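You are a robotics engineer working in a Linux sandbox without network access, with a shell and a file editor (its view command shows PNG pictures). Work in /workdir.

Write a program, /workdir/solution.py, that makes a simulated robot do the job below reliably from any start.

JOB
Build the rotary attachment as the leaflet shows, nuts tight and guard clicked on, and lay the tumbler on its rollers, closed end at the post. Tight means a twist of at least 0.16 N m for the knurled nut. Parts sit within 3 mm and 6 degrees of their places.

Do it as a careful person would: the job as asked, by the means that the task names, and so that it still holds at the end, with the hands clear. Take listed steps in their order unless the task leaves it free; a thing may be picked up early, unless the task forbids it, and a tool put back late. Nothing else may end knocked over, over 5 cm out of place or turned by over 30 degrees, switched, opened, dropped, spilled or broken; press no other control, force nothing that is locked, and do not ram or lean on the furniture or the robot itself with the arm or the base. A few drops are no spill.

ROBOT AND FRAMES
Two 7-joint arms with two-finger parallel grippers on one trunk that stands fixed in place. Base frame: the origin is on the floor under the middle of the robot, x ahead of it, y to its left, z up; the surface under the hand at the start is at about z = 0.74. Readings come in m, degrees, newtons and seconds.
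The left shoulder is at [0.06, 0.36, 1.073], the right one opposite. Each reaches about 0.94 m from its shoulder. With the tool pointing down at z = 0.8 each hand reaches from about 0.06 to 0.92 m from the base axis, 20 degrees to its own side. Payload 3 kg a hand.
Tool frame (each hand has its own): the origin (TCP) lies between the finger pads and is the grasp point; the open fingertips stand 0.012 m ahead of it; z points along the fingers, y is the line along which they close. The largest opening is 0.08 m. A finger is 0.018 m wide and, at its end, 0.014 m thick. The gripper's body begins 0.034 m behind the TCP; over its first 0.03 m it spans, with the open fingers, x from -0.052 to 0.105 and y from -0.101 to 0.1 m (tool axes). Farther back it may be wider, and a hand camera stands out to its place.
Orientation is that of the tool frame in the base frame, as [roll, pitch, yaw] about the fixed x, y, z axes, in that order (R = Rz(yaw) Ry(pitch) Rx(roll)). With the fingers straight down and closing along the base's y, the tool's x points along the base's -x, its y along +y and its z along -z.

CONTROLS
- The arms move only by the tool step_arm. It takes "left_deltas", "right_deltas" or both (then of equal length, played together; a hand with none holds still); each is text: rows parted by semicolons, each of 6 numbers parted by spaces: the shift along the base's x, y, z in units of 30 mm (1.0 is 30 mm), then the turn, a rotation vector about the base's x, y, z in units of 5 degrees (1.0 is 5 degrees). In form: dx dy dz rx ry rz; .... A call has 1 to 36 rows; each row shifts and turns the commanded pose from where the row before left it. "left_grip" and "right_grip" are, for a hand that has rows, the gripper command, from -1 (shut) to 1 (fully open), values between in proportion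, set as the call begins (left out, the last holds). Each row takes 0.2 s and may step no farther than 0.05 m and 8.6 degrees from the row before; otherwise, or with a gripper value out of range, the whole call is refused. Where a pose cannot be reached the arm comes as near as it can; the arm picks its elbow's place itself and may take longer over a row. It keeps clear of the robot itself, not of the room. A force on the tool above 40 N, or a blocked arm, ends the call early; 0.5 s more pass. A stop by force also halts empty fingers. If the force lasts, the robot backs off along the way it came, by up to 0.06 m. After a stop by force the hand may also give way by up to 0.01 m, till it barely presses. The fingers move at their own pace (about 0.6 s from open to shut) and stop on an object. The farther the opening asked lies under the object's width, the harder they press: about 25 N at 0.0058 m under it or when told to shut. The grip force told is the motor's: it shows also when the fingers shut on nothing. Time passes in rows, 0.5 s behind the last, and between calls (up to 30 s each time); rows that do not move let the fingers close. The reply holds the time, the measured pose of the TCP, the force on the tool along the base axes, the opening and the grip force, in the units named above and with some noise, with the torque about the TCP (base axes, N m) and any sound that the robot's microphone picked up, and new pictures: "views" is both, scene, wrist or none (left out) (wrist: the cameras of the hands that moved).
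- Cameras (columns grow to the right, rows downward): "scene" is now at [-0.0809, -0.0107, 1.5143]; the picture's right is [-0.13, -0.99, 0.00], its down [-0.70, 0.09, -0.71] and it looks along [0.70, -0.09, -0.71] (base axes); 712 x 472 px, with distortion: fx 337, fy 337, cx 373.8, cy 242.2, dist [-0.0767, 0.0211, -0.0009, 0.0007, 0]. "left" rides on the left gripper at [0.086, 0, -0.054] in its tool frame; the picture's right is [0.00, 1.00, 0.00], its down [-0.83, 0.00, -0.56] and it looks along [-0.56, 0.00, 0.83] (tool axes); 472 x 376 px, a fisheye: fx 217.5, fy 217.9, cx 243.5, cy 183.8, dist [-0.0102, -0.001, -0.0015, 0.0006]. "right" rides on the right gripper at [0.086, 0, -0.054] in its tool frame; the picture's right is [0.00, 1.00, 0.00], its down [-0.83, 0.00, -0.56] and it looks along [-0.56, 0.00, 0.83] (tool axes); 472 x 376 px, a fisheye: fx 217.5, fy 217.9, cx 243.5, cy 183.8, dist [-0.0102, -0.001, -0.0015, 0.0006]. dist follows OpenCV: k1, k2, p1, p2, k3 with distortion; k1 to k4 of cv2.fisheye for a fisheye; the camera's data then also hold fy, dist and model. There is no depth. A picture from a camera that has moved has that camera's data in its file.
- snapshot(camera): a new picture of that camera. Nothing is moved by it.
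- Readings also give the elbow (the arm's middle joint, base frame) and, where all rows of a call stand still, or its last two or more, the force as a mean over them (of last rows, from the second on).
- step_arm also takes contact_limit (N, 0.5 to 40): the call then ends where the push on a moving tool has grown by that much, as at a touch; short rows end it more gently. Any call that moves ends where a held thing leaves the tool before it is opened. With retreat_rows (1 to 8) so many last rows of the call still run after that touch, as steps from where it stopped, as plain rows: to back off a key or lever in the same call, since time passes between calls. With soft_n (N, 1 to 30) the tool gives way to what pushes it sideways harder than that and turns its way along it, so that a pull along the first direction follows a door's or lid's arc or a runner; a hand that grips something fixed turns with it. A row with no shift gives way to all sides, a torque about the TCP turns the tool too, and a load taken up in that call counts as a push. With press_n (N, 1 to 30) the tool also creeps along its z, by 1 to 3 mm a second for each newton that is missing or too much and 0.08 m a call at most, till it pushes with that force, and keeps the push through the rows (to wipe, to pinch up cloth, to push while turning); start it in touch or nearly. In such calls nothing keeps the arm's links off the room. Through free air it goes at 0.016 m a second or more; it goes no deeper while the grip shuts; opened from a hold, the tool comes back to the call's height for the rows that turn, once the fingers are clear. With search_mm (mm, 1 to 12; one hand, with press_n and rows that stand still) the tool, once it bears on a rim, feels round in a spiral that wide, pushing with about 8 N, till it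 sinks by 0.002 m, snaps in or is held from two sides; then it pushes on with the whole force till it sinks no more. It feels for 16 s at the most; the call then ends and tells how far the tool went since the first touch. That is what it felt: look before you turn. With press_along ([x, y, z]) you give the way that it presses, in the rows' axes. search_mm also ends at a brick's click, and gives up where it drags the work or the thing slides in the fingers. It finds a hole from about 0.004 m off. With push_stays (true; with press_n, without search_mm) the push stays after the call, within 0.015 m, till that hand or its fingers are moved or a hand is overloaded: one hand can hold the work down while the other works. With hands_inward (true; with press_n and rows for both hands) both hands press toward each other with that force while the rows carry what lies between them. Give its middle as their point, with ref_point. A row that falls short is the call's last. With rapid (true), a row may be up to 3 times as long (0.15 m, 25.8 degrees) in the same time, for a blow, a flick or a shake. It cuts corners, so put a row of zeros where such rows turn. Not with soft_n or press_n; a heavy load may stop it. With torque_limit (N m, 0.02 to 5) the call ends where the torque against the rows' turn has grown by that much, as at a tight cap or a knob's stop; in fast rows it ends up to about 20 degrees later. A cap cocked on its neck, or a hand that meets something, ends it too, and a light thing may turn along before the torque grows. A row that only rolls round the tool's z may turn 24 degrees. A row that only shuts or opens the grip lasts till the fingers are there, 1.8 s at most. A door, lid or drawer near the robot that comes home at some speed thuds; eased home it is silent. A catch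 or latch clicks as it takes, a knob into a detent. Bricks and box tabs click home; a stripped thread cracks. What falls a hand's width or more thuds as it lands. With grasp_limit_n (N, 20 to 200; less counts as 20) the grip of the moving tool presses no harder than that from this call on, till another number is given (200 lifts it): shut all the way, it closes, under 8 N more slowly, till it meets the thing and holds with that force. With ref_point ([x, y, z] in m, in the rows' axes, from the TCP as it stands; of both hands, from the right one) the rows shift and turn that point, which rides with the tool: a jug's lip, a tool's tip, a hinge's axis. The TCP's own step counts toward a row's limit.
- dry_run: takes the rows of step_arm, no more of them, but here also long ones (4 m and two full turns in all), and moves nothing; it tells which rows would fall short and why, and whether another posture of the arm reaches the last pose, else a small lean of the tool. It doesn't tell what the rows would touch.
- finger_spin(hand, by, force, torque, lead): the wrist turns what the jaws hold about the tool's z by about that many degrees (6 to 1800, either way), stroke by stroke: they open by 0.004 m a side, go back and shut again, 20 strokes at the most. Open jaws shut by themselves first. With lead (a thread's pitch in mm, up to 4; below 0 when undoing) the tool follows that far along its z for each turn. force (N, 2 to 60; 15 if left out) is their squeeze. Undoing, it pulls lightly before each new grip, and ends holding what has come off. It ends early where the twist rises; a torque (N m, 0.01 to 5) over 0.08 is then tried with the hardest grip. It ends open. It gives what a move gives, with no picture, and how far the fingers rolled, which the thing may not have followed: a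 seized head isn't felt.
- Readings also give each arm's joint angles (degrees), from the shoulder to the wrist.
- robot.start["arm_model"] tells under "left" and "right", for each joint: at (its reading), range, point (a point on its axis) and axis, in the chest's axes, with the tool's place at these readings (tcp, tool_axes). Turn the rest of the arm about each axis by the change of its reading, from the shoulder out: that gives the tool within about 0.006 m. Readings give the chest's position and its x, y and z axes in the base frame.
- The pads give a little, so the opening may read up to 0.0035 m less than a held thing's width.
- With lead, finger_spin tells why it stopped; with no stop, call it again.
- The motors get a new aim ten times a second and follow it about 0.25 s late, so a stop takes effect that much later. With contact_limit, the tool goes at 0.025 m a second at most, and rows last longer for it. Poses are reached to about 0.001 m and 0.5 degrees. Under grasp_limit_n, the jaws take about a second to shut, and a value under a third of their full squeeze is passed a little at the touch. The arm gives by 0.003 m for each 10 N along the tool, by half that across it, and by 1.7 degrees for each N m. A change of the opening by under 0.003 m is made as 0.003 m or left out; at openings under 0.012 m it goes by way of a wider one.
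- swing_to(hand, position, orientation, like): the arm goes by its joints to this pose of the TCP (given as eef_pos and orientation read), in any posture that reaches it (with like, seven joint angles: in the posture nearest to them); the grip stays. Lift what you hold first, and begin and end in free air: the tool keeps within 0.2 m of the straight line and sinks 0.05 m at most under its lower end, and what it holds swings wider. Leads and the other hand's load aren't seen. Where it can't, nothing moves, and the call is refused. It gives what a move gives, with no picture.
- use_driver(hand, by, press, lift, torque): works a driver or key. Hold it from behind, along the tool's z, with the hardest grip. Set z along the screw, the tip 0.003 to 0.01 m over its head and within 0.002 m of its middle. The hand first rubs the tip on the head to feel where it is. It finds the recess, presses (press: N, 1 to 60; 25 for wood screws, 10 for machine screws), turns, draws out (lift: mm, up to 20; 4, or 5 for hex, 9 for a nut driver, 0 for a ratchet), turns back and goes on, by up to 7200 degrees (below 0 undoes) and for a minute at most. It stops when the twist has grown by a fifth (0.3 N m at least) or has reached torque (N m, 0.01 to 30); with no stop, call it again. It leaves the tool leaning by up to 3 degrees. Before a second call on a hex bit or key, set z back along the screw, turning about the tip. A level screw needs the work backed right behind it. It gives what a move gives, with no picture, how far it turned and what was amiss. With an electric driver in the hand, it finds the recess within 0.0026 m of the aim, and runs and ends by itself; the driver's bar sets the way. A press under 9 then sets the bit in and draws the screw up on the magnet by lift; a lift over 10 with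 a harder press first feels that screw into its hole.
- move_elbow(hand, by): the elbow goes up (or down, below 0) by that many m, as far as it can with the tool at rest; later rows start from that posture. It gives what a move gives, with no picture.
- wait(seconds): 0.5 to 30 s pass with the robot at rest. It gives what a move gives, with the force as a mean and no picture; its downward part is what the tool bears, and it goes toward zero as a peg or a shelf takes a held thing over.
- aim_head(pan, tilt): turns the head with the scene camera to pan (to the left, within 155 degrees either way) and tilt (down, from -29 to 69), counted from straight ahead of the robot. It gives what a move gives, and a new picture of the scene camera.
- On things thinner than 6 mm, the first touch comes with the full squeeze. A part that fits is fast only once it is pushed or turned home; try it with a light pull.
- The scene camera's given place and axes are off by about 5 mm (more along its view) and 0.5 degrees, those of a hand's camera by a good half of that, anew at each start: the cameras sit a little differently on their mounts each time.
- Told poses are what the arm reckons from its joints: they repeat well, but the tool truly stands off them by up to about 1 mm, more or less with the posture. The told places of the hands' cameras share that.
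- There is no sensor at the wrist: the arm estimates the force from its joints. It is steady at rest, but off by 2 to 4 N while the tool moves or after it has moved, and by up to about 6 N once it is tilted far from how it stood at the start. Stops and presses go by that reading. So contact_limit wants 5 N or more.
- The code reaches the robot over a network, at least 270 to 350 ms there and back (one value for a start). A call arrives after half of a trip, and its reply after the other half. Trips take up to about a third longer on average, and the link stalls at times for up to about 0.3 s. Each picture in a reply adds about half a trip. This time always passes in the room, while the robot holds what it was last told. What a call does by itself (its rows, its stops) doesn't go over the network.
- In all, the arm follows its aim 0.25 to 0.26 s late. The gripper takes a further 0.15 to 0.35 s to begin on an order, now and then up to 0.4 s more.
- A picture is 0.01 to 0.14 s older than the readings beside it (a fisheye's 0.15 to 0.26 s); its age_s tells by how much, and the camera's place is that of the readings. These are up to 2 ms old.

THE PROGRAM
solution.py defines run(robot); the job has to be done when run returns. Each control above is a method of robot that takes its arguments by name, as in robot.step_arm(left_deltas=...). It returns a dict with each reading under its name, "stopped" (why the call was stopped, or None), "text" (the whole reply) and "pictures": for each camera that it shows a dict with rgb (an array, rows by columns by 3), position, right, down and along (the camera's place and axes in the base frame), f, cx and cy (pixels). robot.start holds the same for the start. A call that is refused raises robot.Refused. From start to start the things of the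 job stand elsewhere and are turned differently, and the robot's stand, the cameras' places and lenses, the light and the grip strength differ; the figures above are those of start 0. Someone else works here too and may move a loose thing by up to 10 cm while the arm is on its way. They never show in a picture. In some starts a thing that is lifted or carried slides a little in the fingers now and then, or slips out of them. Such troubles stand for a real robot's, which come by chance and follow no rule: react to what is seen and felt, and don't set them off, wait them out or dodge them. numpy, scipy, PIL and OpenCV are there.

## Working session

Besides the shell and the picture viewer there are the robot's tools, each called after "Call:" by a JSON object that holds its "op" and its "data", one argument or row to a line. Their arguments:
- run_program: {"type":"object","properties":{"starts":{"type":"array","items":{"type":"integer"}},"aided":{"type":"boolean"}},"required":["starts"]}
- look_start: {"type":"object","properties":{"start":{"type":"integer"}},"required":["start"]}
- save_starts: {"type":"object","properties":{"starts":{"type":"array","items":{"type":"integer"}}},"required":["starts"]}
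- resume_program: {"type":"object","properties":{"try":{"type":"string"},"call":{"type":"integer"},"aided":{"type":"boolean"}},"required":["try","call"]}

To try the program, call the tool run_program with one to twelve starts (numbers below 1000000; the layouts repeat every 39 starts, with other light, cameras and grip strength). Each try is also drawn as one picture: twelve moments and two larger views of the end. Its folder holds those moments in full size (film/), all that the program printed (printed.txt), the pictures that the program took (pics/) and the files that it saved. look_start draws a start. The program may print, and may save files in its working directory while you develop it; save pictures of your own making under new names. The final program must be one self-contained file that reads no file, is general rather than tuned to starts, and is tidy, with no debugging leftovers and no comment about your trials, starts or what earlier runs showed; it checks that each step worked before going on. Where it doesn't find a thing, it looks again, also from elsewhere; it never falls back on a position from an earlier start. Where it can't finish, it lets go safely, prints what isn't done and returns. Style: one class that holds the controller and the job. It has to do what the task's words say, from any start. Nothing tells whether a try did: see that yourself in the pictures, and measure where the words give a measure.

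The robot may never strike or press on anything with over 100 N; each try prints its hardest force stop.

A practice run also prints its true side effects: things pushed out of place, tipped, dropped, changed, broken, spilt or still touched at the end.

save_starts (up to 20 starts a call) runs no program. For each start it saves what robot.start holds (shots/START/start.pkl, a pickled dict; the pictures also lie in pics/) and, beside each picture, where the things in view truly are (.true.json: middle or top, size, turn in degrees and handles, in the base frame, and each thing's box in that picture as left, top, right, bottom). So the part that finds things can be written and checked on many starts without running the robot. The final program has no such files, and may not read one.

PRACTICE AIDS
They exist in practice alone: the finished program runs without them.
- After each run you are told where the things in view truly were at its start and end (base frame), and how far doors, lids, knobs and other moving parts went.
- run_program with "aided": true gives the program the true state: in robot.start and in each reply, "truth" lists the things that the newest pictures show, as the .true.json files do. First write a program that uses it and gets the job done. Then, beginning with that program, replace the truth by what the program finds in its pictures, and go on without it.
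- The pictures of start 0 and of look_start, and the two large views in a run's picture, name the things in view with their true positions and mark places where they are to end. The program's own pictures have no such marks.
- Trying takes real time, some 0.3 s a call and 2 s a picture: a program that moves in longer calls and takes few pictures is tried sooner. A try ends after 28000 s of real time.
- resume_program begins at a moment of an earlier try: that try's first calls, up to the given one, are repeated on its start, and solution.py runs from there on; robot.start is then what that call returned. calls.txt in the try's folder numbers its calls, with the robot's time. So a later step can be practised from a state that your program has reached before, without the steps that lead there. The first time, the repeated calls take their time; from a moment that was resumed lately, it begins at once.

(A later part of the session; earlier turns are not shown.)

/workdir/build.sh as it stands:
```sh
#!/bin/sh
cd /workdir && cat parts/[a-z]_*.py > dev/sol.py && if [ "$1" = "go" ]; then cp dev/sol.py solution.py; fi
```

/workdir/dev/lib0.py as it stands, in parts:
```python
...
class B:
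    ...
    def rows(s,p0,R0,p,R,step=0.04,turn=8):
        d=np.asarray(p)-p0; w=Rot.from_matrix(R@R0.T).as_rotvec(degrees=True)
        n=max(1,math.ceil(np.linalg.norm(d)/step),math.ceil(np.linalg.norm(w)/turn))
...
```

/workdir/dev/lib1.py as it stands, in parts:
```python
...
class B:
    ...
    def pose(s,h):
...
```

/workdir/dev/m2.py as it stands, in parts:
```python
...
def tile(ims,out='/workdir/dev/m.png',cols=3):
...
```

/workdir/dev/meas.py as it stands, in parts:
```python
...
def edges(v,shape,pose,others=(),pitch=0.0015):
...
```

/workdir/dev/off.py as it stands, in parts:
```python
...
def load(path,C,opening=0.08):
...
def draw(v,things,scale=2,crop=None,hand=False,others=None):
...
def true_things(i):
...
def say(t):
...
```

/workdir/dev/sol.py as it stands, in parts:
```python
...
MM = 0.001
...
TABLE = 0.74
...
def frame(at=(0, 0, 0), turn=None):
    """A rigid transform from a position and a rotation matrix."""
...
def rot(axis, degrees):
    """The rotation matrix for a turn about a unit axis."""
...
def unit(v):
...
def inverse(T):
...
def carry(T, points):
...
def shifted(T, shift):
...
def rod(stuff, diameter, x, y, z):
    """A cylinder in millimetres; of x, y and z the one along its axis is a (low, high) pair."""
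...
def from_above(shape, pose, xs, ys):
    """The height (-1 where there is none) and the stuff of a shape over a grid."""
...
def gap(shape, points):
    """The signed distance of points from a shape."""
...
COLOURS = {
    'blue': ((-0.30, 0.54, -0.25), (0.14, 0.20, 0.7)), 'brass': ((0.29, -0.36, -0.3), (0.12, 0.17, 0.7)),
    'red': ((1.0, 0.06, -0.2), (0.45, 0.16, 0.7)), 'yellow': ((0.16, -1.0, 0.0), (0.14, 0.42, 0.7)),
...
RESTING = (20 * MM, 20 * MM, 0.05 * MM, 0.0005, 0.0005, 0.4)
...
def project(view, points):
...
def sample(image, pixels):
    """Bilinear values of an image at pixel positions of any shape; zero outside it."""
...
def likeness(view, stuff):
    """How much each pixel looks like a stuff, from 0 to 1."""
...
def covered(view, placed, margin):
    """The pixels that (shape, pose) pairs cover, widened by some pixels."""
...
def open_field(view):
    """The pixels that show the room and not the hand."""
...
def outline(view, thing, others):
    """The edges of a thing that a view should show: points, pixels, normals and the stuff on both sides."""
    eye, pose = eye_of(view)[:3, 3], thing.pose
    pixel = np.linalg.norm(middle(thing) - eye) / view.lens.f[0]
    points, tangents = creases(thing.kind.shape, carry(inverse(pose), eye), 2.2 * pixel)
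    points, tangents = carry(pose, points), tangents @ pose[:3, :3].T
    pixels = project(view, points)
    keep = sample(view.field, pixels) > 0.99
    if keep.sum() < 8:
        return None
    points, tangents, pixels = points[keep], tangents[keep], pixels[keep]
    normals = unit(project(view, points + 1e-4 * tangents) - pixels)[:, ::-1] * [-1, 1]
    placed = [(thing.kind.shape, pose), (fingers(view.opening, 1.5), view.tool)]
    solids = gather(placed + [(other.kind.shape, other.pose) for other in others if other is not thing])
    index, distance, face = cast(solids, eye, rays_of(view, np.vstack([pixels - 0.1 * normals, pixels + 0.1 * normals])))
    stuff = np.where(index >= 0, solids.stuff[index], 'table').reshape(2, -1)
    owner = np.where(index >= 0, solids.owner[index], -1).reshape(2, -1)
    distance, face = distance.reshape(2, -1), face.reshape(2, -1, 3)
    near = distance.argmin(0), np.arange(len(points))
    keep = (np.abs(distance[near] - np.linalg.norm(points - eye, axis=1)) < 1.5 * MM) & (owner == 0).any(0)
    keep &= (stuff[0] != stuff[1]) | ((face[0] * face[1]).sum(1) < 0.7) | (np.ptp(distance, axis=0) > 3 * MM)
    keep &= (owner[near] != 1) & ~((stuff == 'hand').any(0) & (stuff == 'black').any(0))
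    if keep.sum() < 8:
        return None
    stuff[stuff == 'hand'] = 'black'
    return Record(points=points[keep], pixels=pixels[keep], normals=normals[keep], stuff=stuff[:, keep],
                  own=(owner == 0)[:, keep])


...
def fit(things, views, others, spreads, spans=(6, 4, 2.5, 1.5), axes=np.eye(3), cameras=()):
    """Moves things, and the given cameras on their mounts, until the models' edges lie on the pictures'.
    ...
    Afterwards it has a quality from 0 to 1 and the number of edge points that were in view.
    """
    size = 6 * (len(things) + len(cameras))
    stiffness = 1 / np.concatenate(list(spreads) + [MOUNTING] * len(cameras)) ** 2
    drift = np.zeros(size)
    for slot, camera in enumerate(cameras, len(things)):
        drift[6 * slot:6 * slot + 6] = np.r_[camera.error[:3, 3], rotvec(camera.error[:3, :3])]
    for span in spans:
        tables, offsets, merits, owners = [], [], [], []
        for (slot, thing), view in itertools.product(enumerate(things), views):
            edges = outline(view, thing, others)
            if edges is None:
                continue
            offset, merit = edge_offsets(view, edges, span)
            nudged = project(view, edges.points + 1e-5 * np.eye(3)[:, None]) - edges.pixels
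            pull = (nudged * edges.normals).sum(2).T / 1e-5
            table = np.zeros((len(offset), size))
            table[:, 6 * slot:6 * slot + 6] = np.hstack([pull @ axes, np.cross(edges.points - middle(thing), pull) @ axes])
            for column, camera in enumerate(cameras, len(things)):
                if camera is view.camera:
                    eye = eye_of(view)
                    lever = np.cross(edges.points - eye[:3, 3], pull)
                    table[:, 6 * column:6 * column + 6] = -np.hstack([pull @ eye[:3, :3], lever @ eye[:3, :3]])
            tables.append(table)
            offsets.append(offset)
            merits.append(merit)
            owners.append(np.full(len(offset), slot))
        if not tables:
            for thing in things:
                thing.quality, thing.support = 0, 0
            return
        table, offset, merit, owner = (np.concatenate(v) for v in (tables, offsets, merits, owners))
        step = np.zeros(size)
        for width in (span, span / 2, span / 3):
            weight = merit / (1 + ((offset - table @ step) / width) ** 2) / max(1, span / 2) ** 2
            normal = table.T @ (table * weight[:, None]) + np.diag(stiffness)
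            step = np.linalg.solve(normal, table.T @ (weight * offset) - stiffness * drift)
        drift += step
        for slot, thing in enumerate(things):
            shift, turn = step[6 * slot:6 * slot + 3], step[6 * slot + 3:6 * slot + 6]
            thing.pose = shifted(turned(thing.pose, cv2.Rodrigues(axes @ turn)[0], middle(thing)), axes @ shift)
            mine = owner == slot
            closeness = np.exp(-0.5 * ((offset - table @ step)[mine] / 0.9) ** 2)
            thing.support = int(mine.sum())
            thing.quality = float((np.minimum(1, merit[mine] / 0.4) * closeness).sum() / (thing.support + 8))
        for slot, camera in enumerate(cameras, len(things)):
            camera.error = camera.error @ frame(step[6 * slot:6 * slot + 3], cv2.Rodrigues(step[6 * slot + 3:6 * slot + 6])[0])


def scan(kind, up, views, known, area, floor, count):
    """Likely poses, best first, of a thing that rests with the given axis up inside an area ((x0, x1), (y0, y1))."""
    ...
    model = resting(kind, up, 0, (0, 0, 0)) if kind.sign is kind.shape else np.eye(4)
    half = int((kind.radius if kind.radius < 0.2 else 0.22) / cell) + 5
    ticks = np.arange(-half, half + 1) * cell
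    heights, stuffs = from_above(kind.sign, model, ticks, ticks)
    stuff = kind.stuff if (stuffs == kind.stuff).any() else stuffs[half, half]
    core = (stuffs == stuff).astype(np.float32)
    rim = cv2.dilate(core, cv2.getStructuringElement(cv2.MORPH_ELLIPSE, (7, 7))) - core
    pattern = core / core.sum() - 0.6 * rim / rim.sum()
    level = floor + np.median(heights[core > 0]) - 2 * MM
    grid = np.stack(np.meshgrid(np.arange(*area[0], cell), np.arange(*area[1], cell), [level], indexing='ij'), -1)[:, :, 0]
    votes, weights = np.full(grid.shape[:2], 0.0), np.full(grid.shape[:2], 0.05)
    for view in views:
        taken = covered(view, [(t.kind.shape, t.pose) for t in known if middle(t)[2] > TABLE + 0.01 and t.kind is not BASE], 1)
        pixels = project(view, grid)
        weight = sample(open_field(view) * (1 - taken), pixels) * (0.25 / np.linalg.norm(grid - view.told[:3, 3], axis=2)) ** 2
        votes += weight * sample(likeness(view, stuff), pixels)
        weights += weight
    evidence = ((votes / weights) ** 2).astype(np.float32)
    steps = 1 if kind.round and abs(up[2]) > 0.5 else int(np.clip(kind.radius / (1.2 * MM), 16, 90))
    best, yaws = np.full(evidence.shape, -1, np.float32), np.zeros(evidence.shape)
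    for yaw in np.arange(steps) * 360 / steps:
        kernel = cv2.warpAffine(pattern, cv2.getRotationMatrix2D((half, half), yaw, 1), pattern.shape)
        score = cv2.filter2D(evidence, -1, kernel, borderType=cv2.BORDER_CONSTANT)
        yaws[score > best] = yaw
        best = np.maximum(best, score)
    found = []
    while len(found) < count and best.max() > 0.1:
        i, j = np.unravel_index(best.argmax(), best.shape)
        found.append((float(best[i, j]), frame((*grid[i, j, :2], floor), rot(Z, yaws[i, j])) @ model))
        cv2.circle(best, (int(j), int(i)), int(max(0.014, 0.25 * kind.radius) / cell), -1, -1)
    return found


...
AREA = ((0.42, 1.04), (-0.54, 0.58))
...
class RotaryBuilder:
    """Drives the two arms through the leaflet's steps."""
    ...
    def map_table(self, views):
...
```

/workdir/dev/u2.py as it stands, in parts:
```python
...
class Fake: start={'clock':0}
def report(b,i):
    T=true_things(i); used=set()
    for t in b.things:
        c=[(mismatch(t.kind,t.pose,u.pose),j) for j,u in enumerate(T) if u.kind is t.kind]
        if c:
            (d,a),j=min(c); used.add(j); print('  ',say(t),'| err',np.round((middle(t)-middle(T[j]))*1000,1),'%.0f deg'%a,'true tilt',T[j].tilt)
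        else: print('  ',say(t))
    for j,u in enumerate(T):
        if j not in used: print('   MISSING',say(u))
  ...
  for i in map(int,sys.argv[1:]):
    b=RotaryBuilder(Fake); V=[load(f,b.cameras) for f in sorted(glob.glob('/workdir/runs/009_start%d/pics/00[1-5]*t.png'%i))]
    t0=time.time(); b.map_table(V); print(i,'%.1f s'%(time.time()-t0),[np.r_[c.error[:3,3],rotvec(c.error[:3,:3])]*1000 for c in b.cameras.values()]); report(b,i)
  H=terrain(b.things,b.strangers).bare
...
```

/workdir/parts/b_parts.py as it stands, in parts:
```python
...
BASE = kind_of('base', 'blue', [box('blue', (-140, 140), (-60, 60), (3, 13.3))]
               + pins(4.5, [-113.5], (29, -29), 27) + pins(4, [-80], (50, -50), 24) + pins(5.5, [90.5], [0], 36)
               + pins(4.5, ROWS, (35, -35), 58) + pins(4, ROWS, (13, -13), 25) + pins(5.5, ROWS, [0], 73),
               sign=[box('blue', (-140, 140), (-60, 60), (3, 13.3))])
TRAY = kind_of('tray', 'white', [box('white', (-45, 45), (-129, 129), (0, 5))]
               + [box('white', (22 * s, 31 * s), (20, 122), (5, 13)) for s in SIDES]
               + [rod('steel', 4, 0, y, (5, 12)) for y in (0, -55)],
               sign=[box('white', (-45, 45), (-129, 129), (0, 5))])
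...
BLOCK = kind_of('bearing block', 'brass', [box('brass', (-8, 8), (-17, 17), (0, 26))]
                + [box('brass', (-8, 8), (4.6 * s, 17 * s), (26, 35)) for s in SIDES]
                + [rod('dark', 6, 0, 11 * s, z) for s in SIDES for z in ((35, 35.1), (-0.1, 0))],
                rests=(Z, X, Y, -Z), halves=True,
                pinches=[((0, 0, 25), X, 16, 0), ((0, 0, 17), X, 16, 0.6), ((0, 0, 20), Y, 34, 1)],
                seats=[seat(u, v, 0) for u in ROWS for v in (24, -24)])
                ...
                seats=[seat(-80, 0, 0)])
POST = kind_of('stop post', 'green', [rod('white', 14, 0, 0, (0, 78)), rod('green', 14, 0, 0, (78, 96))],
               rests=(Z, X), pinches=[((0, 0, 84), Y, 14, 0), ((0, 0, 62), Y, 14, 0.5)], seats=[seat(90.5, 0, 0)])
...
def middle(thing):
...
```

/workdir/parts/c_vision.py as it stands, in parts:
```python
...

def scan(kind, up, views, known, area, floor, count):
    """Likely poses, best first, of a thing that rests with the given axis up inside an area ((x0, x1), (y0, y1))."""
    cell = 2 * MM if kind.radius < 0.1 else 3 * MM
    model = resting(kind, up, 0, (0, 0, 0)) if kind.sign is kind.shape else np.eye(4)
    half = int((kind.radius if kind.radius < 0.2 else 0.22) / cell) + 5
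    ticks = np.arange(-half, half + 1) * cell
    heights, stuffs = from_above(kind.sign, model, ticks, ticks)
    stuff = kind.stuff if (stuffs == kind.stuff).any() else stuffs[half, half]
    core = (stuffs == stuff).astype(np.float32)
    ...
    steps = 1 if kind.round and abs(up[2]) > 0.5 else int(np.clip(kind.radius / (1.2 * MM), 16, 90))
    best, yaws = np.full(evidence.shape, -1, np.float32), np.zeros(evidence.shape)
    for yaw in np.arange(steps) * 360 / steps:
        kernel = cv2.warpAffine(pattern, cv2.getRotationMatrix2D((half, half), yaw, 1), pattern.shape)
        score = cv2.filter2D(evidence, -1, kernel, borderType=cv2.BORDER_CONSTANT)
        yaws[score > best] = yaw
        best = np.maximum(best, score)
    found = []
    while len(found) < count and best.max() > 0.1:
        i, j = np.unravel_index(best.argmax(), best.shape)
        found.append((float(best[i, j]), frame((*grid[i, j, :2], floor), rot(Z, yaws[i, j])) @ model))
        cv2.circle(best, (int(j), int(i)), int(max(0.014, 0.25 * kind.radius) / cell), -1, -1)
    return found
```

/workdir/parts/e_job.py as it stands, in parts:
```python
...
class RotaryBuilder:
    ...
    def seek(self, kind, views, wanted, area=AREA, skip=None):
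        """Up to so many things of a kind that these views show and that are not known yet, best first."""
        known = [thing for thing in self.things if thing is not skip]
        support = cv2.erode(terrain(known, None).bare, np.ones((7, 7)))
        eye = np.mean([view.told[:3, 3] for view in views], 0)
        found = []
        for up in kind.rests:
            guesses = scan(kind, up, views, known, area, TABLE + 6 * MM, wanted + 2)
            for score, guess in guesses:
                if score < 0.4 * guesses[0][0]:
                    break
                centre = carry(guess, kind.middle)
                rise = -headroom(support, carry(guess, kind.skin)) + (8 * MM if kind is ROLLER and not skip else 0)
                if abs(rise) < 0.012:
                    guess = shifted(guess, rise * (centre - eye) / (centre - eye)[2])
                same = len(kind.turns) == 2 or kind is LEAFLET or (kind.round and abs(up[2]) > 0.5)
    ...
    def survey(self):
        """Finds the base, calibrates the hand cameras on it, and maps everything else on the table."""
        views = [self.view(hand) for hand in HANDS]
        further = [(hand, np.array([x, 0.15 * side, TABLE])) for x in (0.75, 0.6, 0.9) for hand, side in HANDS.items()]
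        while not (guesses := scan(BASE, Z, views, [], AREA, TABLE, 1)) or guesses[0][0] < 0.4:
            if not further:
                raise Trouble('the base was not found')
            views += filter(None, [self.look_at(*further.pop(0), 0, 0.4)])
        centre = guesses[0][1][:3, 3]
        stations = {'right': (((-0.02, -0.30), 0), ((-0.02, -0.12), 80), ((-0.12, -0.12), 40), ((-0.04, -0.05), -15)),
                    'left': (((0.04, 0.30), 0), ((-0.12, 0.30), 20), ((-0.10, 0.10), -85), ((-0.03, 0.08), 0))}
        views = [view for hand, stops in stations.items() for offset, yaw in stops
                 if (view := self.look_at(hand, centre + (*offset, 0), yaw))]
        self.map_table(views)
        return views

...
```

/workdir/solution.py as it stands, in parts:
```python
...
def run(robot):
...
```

View /workdir/dev/m.png

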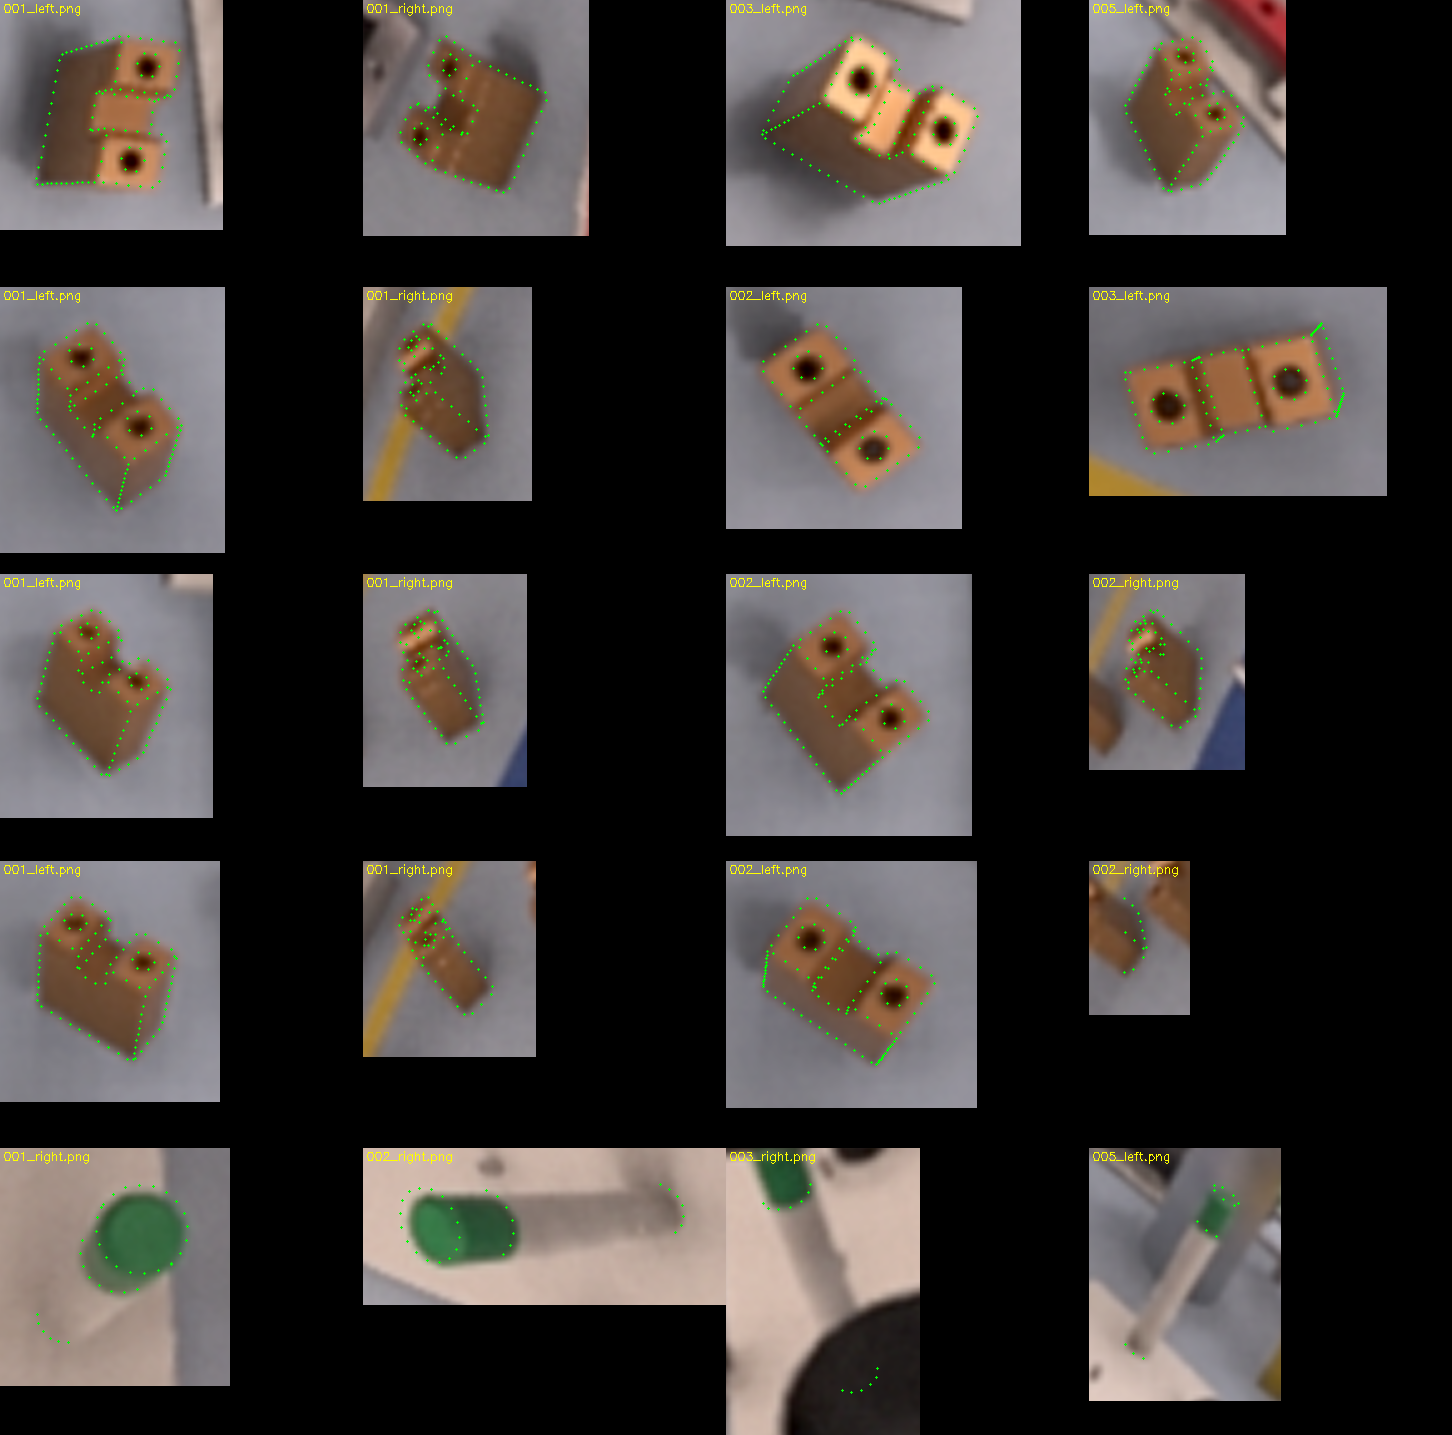

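```bash
cd /workdir; python - <<'E'
p='parts/b_parts.py'; s=open(p).read()
s=s.replace("(4.6 * s, 17 * s), (26, 35))","(5 * s, 17 * s), (26, 35))").replace("rod('dark', 6, 0, 11 * s, z)","rod('dark', 5.5, 0, 11 * s, z)")
s=s.replace("[rod('white', 14, 0, 0, (0, 78)), rod('green', 14, 0, 0, (78, 96))]","[rod('white', 13.6, 0, 0, (0, 78)), rod('green', 13.6, 0, 0, (78, 95.5))]")
open(p,'w').write(s)
p='parts/c_vision.py'; s=open(p).read()
s=s.replace("'brass': ((0.29, -0.36, -0.3), (0.12, 0.17, 0.7))","'brass': ((0.31, -0.40, -0.3), (0.14, 0.19, 0.75))")
s=s.replace("""    normals = unit(project(view, points + 1e-4 * tangents) - pixels)[:, ::-1] * [-1, 1]
""","""    runs = (project(view, points + 0.1 * pixel * tangents) - pixels) * 10
    normals = unit(runs)[:, ::-1] * [-1, 1]
""")
s=s.replace("""    keep = (np.abs(distance[near] - np.linalg.norm(points - eye, axis=1)) < 1.5 * MM) & (owner == 0).any(0)
""","""    grazing = np.abs((face[near] * unit(points - eye)).sum(1)) < 0.3
    keep = np.abs(distance[near] - np.linalg.norm(points - eye, axis=1)) < np.where(grazing, 4 * MM, 1.5 * MM)
    keep &= (owner == 0).any(0)
""")
s=s.replace("""    return Record(points=points[keep], pixels=pixels[keep], normals=normals[keep], stuff=stuff[:, keep],
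                  own=(owner == 0)[:, keep])""","""    weights = np.minimum(1, np.linalg.norm(runs, axis=1)) * np.where(stuff[0] != stuff[1], 1, 0.3)
    return Record(points=points[keep], pixels=pixels[keep], normals=normals[keep], stuff=stuff[:, keep],
                  own=(owner == 0)[:, keep], weights=weights[keep])""")
s=s.replace("""        tables, offsets, merits, owners = [], [], [], []
""","""        rows = []
""")
s=s.replace("""            tables.append(table)
            offsets.append(offset)
            merits.append(merit)
            owners.append(np.full(len(offset), slot))
        if not tables:""","""            rows.append((table, offset, merit, edges.weights, np.full(len(offset), slot)))
        if not rows:""")
s=s.replace("table, offset, merit, owner = (np.concatenate(v) for v in (tables, offsets, merits, owners))","table, offset, merit, share, owner = map(np.concatenate, zip(*rows))")
s=s.replace("weight = merit / (1 +","weight = share * merit / (1 +")
s=s.replace("""            closeness = np.exp(-0.5 * ((offset - table @ step)[mine] / 0.9) ** 2)
            thing.support = int(mine.sum())
            thing.quality = float((np.minimum(1, merit[mine] / 0.4) * closeness).sum() / (thing.support + 8))""",
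"""            match = np.minimum(1, merit / 0.4) * np.exp(-0.5 * ((offset - table @ step) / 1.1) ** 2)
            thing.support = share[mine].sum()
            thing.quality = (share * match)[mine].sum() / (thing.support + 6)""")
old=s[s.index("    level = floor + np.median"):s.index("    steps = 1 if kind.round")]
new='''    levels = [np.median(heights[core > 0]) - 2 * MM]
    if all(solid.stuff in (stuff, 'dark') for solid in kind.sign):
        depths = from_above(kind.sign, frame(turn=rot(X, 180)) @ model, ticks, -ticks)[0]
        levels.append(2 * MM - np.median(depths[core > 0]))
    grid = np.stack(np.meshgrid(floor + np.array(levels), np.arange(*area[0], cell), np.arange(*area[1], cell),
                                indexing='ij'), -1)[..., [1, 2, 0]]
    votes, weights = np.full(grid.shape[1:3], 0.0), np.full(grid.shape[1:3], 0.05)
    for view in views:
        taken = covered(view, [(t.kind.shape, t.pose) for t in known if middle(t)[2] > TABLE + 0.01 and t.kind is not BASE], 1)
        pixels = project(view, grid)
        weight = sample(open_field(view) * (1 - taken), pixels).min(0)
        weight *= (0.25 / np.linalg.norm(grid[0] - view.told[:3, 3], axis=2)) ** 2
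        votes += weight * sample(likeness(view, stuff), pixels).min(0)
        weights += weight
    evidence = ((votes / weights) ** 2).astype(np.float32)
'''
s=s.replace(old,new)
s=s.replace("frame((*grid[i, j, :2], floor)","frame((*grid[0, i, j, :2], floor)")
open(p,'w').write(s)
E
./build.sh; cd dev; cat > u3.py <<'E'
from u2 import *
import sol
i=int(sys.argv[1])
b=RotaryBuilder(Fake); V=[load(f,b.cameras) for f in sorted(glob.glob('/workdir/runs/009_start%d/pics/00[1-5]*t.png'%i))]
import cProfile,pstats
cProfile.run('b.map_table(V)','prof'); pstats.Stats('prof').sort_stats('cumtime').print_stats(18)
report(b,i)
for k in (BLOCK,TRAY):
    G=scan(k,Z,V,[t for t in b.things if t.kind is not k],AREA,TABLE+6*MM,6)
    for s,g in G:
        t=Record(kind=k,pose=g); a=say(t); t.pose=shifted(g,-6*MM*Z); fit([t],V,b.things,[RESTING],spans=(10,6,4,2.5,1.5))
        print('%.2f'%s,a,'->',say(t))
E
python u3.py 2 | cut -c1-170
```

```text
Thu Dec 24 12:05:16 2026    prof

         3820524 function calls (3820516 primitive calls) in 10.739 seconds

   Ordered by: cumulative time
   List reduced from 273 to 18 due to restriction <18>

   ncalls  tottime  percall  cumtime  percall filename:lineno(function)
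        1    0.000    0.000   10.739   10.739 {built-in method builtins.exec}
        1    0.000    0.000   10.739   10.739 <string>:1(<module>)
        1    0.000    0.000   10.739   10.739 /workdir/dev/sol.py:936(map_table)
       10    0.008    0.001    9.319    0.932 /workdir/dev/sol.py:887(seek)
      121    0.147    0.001    6.034    0.050 /workdir/dev/sol.py:475(fit)
     3040    0.343    0.000    4.254    0.001 /workdir/dev/sol.py:416(outline)
       14    0.156    0.011    4.073    0.291 /workdir/dev/sol.py:525(scan)
      568    2.160    0.004    2.160    0.004 {filter2D}
     2542    0.807    0.000    1.570    0.001 /workdir/dev/sol.py:105(cast)
     2419    0.528    0.000    1.315    0.001 /workdir/dev/sol.py:449(edge_offsets)
     3040    0.509    0.000    1.306    0.000 /workdir/dev/sol.py:171(creases)
    12469    0.953    0.000    1.144    0.000 /workdir/dev/sol.py:345(project)
   103308    0.815    0.000    0.815    0.000 {method 'reduce' of 'numpy.ufunc' objects}
      240    0.048    0.000    0.732    0.003 /workdir/dev/sol.py:399(covered)
    13950    0.095    0.000    0.610    0.000 /workdir/dev/sol.py:362(sample)
     4232    0.078    0.000    0.452    0.000 /workdir/dev/sol.py:158(skin)
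    13950    0.436    0.000    0.436    0.000 {remap}


   base          [800.5  54.5 778. ] yaw  -96.2 tilt   0.0 q 0.73 n 2861 | err [-0.5  0.5 -0. ] 0 deg true tilt 0
   leaflet       [970.   -4.8 868.9] yaw    0.3 tilt   0.0 q 0.70 n 765
   tray          [644.7  45.2 746.5] yaw    0.2 tilt   0.0 q 0.63 n 1063
   roller        [ 731.3 -249.7  762.8] yaw   -2.6 tilt  90.4 q 0.70 n 676 | err [-0.7  1.3 -0.2] 0 deg true tilt 90
   roller        [ 731.3 -308.9  762.6] yaw   -6.9 tilt  90.2 q 0.68 n 599 | err [-0.7  0.1 -0.4] 0 deg true tilt 90
   tumbler       [ 670.7 -170.   796.1] yaw   -0.3 tilt   0.0 q 0.64 n 510 | err [-0.3  1.   0.1] 0 deg true tilt 0
   motor         [637.  291.7 763. ] yaw  157.5 tilt   0.0 q 0.74 n 949 | err [-1.  -1.3  0. ] 0 deg true tilt 0
   gear guard    [ 592.4 -191.5  767. ] yaw    7.2 tilt   0.0 q 0.70 n 340 | err [0.4 0.5 0. ] 0 deg true tilt 0
   keeper bar    [645.2 100.1 758. ] yaw   90.1 tilt   3.1 q 0.77 n 501 | err [0.2 0.1 0. ] 3 deg true tilt 0
   keeper bar    [645.3 146.7 758.2] yaw   93.6 tilt   5.0 q 0.76 n 492 | err [ 0.3 -0.3  0.2] 5 deg true tilt 0
   stop post     [645.5 -60.  792.8] yaw   -0.0 tilt   0.0 q 0.74 n 214 | err [ 0.5 -0.  -0.2] 0 deg true tilt 0
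   bearing block [831.8 243.5 757.6] yaw  -56.1 tilt   0.0 q 0.71 n 404 | err [-1.2 -0.5  0.1] 1 deg true tilt 0
   bearing block [812.3 302.5 757.6] yaw  -35.7 tilt   0.0 q 0.68 n 348 | err [-0.7 -0.5  0.1] 0 deg true tilt 0
   bearing block [629.1 204.6 757.6] yaw -105.4 tilt   0.0 q 0.67 n 265 | err [ 0.1 -0.4  0.1] 2 deg true tilt 0
   bearing block [739.9 309.8 757.6] yaw  127.2 tilt   0.0 q 0.66 n 368 | err [-1.1 -0.2  0.1] 1 deg true tilt 0
   knurled nut   [661.1  51.6 752.4] yaw    0.5 tilt   7.9 q 0.72 n 204 | err [ 1.1  0.6 -0.1] 8 deg true tilt 0
   knurled nut   [595.  -44.3 750.2] yaw    3.1 tilt  43.9 q 0.69 n 156 | err [ 1.   0.7 -0.3] 8 deg true tilt 42
   cradle        [ 740.1 -249.7  752.5] yaw   -0.2 tilt   0.0 q -1.00 n -1
   cradle        [ 740.  -309.   752.5] yaw   -0.2 tilt   0.0 q -1.00 n -1
0.22 bearing block [740.  310.  763.6] yaw  120.0 tilt   0.0 q -1.00 n -1 -> bearing block [740.1 309.9 757.6] yaw  129.3 tilt   0.0 q 0.67 n 235
0.17 bearing block [632.  206.  763.6] yaw -102.9 tilt   0.0 q -1.00 n -1 -> bearing block [628.5 204.6 757.6] yaw -105.7 tilt   0.0 q 0.64 n 175
0.16 bearing block [810.  304.  763.6] yaw  -34.3 tilt   0.0 q -1.00 n -1 -> bearing block [812.4 301.8 757.6] yaw  -35.9 tilt   0.0 q 0.70 n 180
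0.15 bearing block [830.  244.  763.6] yaw  120.0 tilt   0.0 q -1.00 n -1 -> bearing block [832.6 243.4 757.6] yaw  123.0 tilt   0.0 q 0.68 n 238
0.12 bearing block [752.  318.  763.6] yaw  120.0 tilt   0.0 q -1.00 n -1 -> bearing block [744.4 313.8 757.6] yaw  126.3 tilt   0.0 q 0.38 n 240
0.69 tray          [645.   42.  752.5] yaw    0.0 tilt   0.0 q -1.00 n -1 -> tray          [644.7  44.5 746.5] yaw    0.4 tilt   0.0 q 0.45 n 437
0.63 tray          [648.    9.  752.5] yaw    0.0 tilt   0.0 q -1.00 n -1 -> tray          [644.5   4.7 746.5] yaw    0.1 tilt   0.0 q 0.42 n 656
0.56 tray          [645.  -33.  752.5] yaw    0.0 tilt   0.0 q -1.00 n -1 -> tray          [644.7 -32.  746.5] yaw    0.1 tilt   0.0 q 0.37 n 663
0.53 tray          [645.   78.  752.5] yaw    0.0 tilt   0.0 q -1.00 n -1 -> tray          [644.3  86.5 746.5] yaw    0.2 tilt   0.0 q 0.36 n 704
0.41 tray          [648.  -66.  752.5] yaw    0.0 tilt   0.0 q -1.00 n -1 -> tray          [645.3 -63.9 746.5] yaw    0.2 tilt   0.0 q 0.28 n 563
0.40 tray          [648.  111.  752.5] yaw    0.0 tilt   0.0 q -1.00 n -1 -> tray          [644.4 112.8 746.5] yaw    0.1 tilt   0.0 q 0.27 n 690
```

```bash
cd /workdir; python - <<'E'
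p='parts/c_vision.py'; s=open(p).read()
s=s.replace('''def scan(kind, up, views, known, area, floor, count):''','''def scan(kind, up, views, known, area, count):''')
s=s.replace('''    grid = np.stack(np.meshgrid(floor + np.array(levels), np.arange(*area[0], cell), np.arange(*area[1], cell),
                                indexing='ij'), -1)[..., [1, 2, 0]]
    votes, weights = np.full(grid.shape[1:3], 0.0), np.full(grid.shape[1:3], 0.05)
''','''    floor = np.stack(np.meshgrid(np.arange(*area[0], cell), np.arange(*area[1], cell), [TABLE], indexing='ij'), -1)[:, :, 0]
    for flat in known:
        if flat.kind in (BASE, TRAY):
            slab = flat.kind.sign[0]
            floor[gap([slab], carry(inverse(flat.pose), floor) + slab.pose[2, 3] * Z) < 0, 2] += slab.pose[2, 3] + slab.half[2]
    grid = floor + np.array(levels)[:, None, None, None] * Z
    votes, weights = np.full(floor.shape[:2], 0.0), np.full(floor.shape[:2], 0.05)
''')
s=s.replace("frame((*grid[0, i, j, :2], floor), rot","frame(floor[i, j], rot")
s=s.replace("best.max() > 0.1:","best.max() > 0.07:")
open(p,'w').write(s)
p='parts/e_job.py'; s=open(p).read()
s=s.replace("scan(kind, up, views, known, area, TABLE + 6 * MM, wanted + 2)","scan(kind, up, views, known, area, wanted + 2)").replace("AREA, TABLE, 1)","AREA, 1)")
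open(p,'w').write(s)
E
./build.sh; cd dev; sed -i 's/^def report(b,i):/def report(b,i,short=False):/; s/(d,a),j=min(c); used.add(j); print/(d,a),j=min(c); used.add(j)\n            if not short or d>0.002 or a>8 or t.quality<0.6: print/; s/        else: print(.  .,say(t))/        elif t.kind is not CRADLE: print("  ",say(t))/; s/; report(b,i)$/; report(b,i,len(sys.argv)>2)/' u2.py; (python u2.py 1 3 6 > o1.txt &  python u2.py 7 37 2 > o2.txt; wait); cat o1.txt o2.txt | cut -c1-170
```

```text
1 12.0 s [array([ 2.36,  0.18, -6.55, -2.8 ,  5.39, -4.92]), array([ 0.49,  0.97, -1.54, -4.17, -3.76,  5.16])]
   leaflet       [968.  123.  868.9] yaw   -0.7 tilt   0.0 q 0.63 n 822
   tray          [646.  192.3 746.5] yaw    0.2 tilt   0.0 q 0.69 n 1057
   knurled nut   [613.  150.6 753. ] yaw   -0.3 tilt   9.1 q 0.76 n 136 | err [ 2.  -0.4  0.5] 9 deg true tilt 0
   MISSING tumbler       [816. -35. 796.] yaw   -9.0 tilt   0.0 q -1.00 n -1
3 11.5 s [array([ 3.78, -0.82,  3.62, -5.45,  3.58, -1.56]), array([ 0.61,  0.35, -2.46,  0.16,  1.44, -0.68])]
   leaflet       [969.8   6.7 868.9] yaw    0.2 tilt   0.0 q 0.52 n 881
   tray          [643.6  47.4 746.5] yaw    0.2 tilt   0.0 q 0.67 n 1078
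   roller        [ 730.8 -308.3  760. ] yaw   -8.5 tilt  90.3 q 0.74 n 600 | err [-1.2  0.7 -3. ] 0 deg true tilt 90
   roller        [ 731.  -248.7  760.8] yaw   -3.6 tilt  90.4 q 0.71 n 721 | err [-1.   2.3 -2.2] 0 deg true tilt 90
   motor         [925.1 283.3 763.1] yaw  108.1 tilt   0.0 q 0.76 n 1164 | err [-0.9  2.3  0.1] 1 deg true tilt 0
   bearing block [750.9 301.1 757.6] yaw   96.0 tilt   0.0 q 0.70 n 295 | err [-2.1  2.1  0.1] 0 deg true tilt 0
   bearing block [819.1 332.1 757.6] yaw   15.4 tilt   0.0 q 0.67 n 304 | err [-1.9  2.1  0.1] 1 deg true tilt 0
   bearing block [591.2 267.6 757.6] yaw   72.4 tilt   0.0 q 0.62 n 158 | err [-1.8  1.6  0.1] 3 deg true tilt 0
   bearing block [608.9 326.4 757.6] yaw   81.1 tilt   0.0 q 0.59 n 146 | err [-2.1  2.4  0.1] 1 deg true tilt 0
   knurled nut   [641.9 116.  752.3] yaw   -0.1 tilt   4.7 q 0.74 n 146 | err [-1.1  2.  -0.2] 5 deg true tilt 0
   MISSING tumbler       [ 844. -185.  796.] yaw    6.0 tilt   0.0 q -1.00 n -1
6 11.6 s [array([ 1.83,  4.79,  0.14,  2.09,  5.6 , -1.08]), array([-0.7 ,  0.21,  0.71, -3.73,  5.93, -3.06])]
   leaflet       [971.9  96.6 868.9] yaw    0.3 tilt   0.0 q 0.67 n 795
   tray          [645.7 144.1 746.6] yaw    0.4 tilt   0.0 q 0.62 n 1071
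   keeper bar    [646.7 201.8 757.9] yaw   91.6 tilt 105.4 q 0.67 n 398 | err [ 0.7 -0.2 -0.1] 105 deg true tilt 0
   bearing block [797.5 392.1 757.6] yaw  141.1 tilt   0.0 q 0.63 n 379 | err [-0.5  2.1  0.1] 1 deg true tilt 0
   bearing block [690.2 453.2 757.6] yaw -121.3 tilt   0.0 q 0.60 n 259 | err [-0.8  2.2  0.1] 1 deg true tilt 0
   bearing block [737.1 413.2 757.6] yaw    1.1 tilt   0.0 q 0.62 n 349 | err [-0.9  2.2  0.1] 0 deg true tilt 0
   knurled nut   [696.7  74.1 751.5] yaw  177.0 tilt  48.1 q 0.75 n 204 | err [0.7 0.1 1. ] 22 deg true tilt 42
   knurled nut   [633.   94.9 752.8] yaw   -0.1 tilt   5.4 q 0.67 n 161 | err [ 2.  -0.1  0.3] 5 deg true tilt 0
   MISSING motor         [946. 365. 763.] yaw  -72.0 tilt   0.0 q -1.00 n -1
7 10.5 s [array([-0.92,  0.6 , -2.8 , -3.62, -1.75,  1.67]), array([ 0.13,  0.26,  0.54, -1.99,  1.31,  0.17])]
   leaflet       [971.1  94.6 868.9] yaw   -0.1 tilt   0.0 q 0.72 n 883
   tray          [645.1 143.2 746.5] yaw    0.0 tilt   0.0 q 0.70 n 1091
   knurled nut   [698.9 100.5 749.6] yaw    3.9 tilt  29.9 q 0.75 n 220 | err [-0.1  0.5  0.1] 29 deg true tilt 23
37 10.8 s [array([ 0.53,  0.02, -0.84, -4.3 ,  1.14, -2.42]), array([-1.77, -0.75,  1.71,  2.55,  7.23, -4.17])]
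   leaflet       [1027.3   52.1  868.9] yaw    0.3 tilt   0.0 q 0.72 n 882
   tray          [695.8  93.6 746.5] yaw    0.3 tilt   0.0 q 0.73 n 1040
   roller        [ 783.6 -258.4  764.2] yaw    3.4 tilt  90.2 q 0.71 n 598 | err [1.6 0.6 1.2] 0 deg true tilt 90
   roller        [ 783.9 -199.4  764.1] yaw   11.7 tilt  90.1 q 0.70 n 736 | err [1.9 1.6 1.1] 0 deg true tilt 90
   tumbler       [ 793.9 -127.5  796.1] yaw    0.6 tilt   0.0 q 0.66 n 657 | err [2.9 1.5 0.1] 0 deg true tilt 0
   gear guard    [715.  -91.4 767. ] yaw  163.1 tilt   0.0 q 0.80 n 618 | err [2.  0.6 0. ] 0 deg true tilt 0
   keeper bar    [694.9 137.  758.1] yaw   91.2 tilt   1.0 q 0.83 n 566 | err [0.9 2.  0.1] 1 deg true tilt 0
   bearing block [781.9 378.8 757.6] yaw -104.7 tilt   0.0 q 0.71 n 269 | err [-1.1  1.8  0.1] 0 deg true tilt 0
   bearing block [928.2 315.8 757.6] yaw -103.0 tilt   0.0 q 0.69 n 331 | err [0.2 2.8 0.1] 2 deg true tilt 0
   bearing block [723.3 381.4 757.6] yaw -121.8 tilt   0.0 q 0.63 n 250 | err [-0.7  2.4  0.1] 0 deg true tilt 0
2 10.6 s [array([ -4.41,  -1.78,  -2.39,   1.55,   7.79, -10.25]), array([-2.17, -3.48, -0.27, -5.63,  6.24,  2.27])]
   leaflet       [970.   -4.8 868.9] yaw    0.3 tilt   0.0 q 0.70 n 765
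   tray          [644.7  45.2 746.5] yaw    0.2 tilt   0.0 q 0.63 n 1063
   knurled nut   [661.1  51.5 752.3] yaw    0.4 tilt   8.6 q 0.72 n 205 | err [ 1.1  0.5 -0.2] 9 deg true tilt 0
   knurled nut   [595.  -44.4 750.2] yaw    4.8 tilt  44.2 q 0.70 n 155 | err [ 1.   0.6 -0.3] 9 deg true tilt 42
```

```bash
cd /workdir/dev; cat > u3.py <<'E'
from u2 import *
ims=[]
for i,k in ((1,TUMBLER),(3,TUMBLER),(6,MOTOR),(6,BAR)):
    b=RotaryBuilder(Fake); V=[load(f,b.cameras) for f in sorted(glob.glob('/workdir/runs/009_start%d/pics/00[1-5]*t.png'%i))]
    b.map_table(V)
    K=[t for t in b.things if t.kind is not k]
    for s,g in scan(k,Z,V,K,AREA,4):
        t=Record(kind=k,pose=g); a=say(t); fit([t],V,K,[RESTING],spans=(10,6,4,2.5,1.5))
        print(i,'%.2f'%s,a,'->',say(t))
    t=max([t for t in true_things(i) if t.kind is k],key=lambda t:t.pose[1,3])
    fit([t],V,K,[RESTING],spans=(4,2.5,1.5)); print('true',say(t))
    n=0
    for v in V:
        if outline(v,t,[]) is not None and n<5: ims.append(cv2.resize(draw(v,[t],3,crop=12),(340,340))); n+=1
    ims+=[np.zeros((10,10,3),np.uint8)]*(5-n)
tile(ims,cols=5)
E
python u3.py | cut -c1-170
```

```text
1 0.50 tumbler       [ 518.  -144.   796.1] yaw    0.0 tilt   0.0 q -1.00 n -1 -> tumbler       [ 525.9 -148.4  796. ] yaw    0.0 tilt   0.0 q 0.17 n 213
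1 0.46 tumbler       [ 582.  -168.   796.1] yaw    0.0 tilt   0.0 q -1.00 n -1 -> tumbler       [ 583.3 -165.9  796.1] yaw   -0.0 tilt   0.0 q 0.16 n 227
1 0.45 tumbler       [ 580.  -152.   796.1] yaw    0.0 tilt   0.0 q -1.00 n -1 -> tumbler       [ 583.4 -154.2  796. ] yaw   -0.0 tilt   0.0 q 0.16 n 231
1 0.42 tumbler       [ 502.  -140.   796.1] yaw    0.0 tilt   0.0 q -1.00 n -1 -> tumbler       [ 500.8 -145.8  796.1] yaw    0.0 tilt   0.0 q 0.13 n 172
true tumbler       [817.5 -35.3 796. ] yaw   -8.9 tilt   0.0 q 0.61 n 570
3 0.52 tumbler       [ 508.  -250.   796.1] yaw    0.0 tilt   0.0 q -1.00 n -1 -> tumbler       [ 505.4 -246.6  796.1] yaw   -0.0 tilt   0.0 q 0.11 n 218
3 0.49 tumbler       [ 582.  -288.   796.1] yaw    0.0 tilt   0.0 q -1.00 n -1 -> tumbler       [ 583.5 -288.2  796.1] yaw    0.0 tilt   0.0 q 0.18 n 240
3 0.48 tumbler       [466.  320.  796.1] yaw    0.0 tilt   0.0 q -1.00 n -1 -> tumbler       [466.9 320.6 796.1] yaw    0.0 tilt   0.0 q 0.28 n 192
3 0.47 tumbler       [444.  -94.  796.1] yaw    0.0 tilt   0.0 q -1.00 n -1 -> tumbler       [458.1 -86.6 796.1] yaw    0.0 tilt   0.0 q 0.19 n 297
true tumbler       [ 843.5 -182.6  796. ] yaw    5.9 tilt   0.0 q 0.62 n 531
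6 0.38 motor         [1036.  292.  763.] yaw    0.0 tilt   0.0 q -1.00 n -1 -> motor         [1033.9  286.7  763. ] yaw  -20.9 tilt   0.0 q 0.29 n 366
6 0.37 motor         [1026.  282.  763.] yaw  -58.6 tilt   0.0 q -1.00 n -1 -> motor         [1016.9  272.3  763. ] yaw  -64.0 tilt   0.0 q 0.27 n 253
6 0.35 motor         [1018.  296.  763.] yaw  134.0 tilt   0.0 q -1.00 n -1 -> motor         [1014.4  289.1  763. ] yaw  135.4 tilt   0.0 q 0.24 n 336
6 0.34 motor         [ 562. -168.  763.] yaw   33.5 tilt   0.0 q -1.00 n -1 -> motor         [ 563.5 -168.7  763.1] yaw   24.4 tilt   0.0 q 0.20 n 463
true motor         [947.3 368.5 763. ] yaw  -70.5 tilt   0.0 q 0.67 n 1200
6 0.38 keeper bar    [642. 244. 750.] yaw   90.0 tilt   0.0 q -1.00 n -1 -> keeper bar    [643.5 244.2 750.1] yaw   90.6 tilt   0.0 q 0.49 n 449
6 0.32 keeper bar    [656. 246. 750.] yaw   90.0 tilt   0.0 q -1.00 n -1 -> keeper bar    [643.5 244.2 750.1] yaw   90.6 tilt   0.0 q 0.50 n 449
6 0.31 keeper bar    [628. 246. 750.] yaw   90.0 tilt   0.0 q -1.00 n -1 -> keeper bar    [642.3 244.2 750.1] yaw   90.6 tilt   0.0 q 0.49 n 446
6 0.27 keeper bar    [646. 206. 750.] yaw   90.0 tilt   0.0 q -1.00 n -1 -> keeper bar    [645.6 206.2 750.1] yaw   92.8 tilt   0.0 q 0.42 n 463
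true keeper bar    [644.9 249.5 758. ] yaw  -89.5 tilt   0.0 q 0.74 n 482
```

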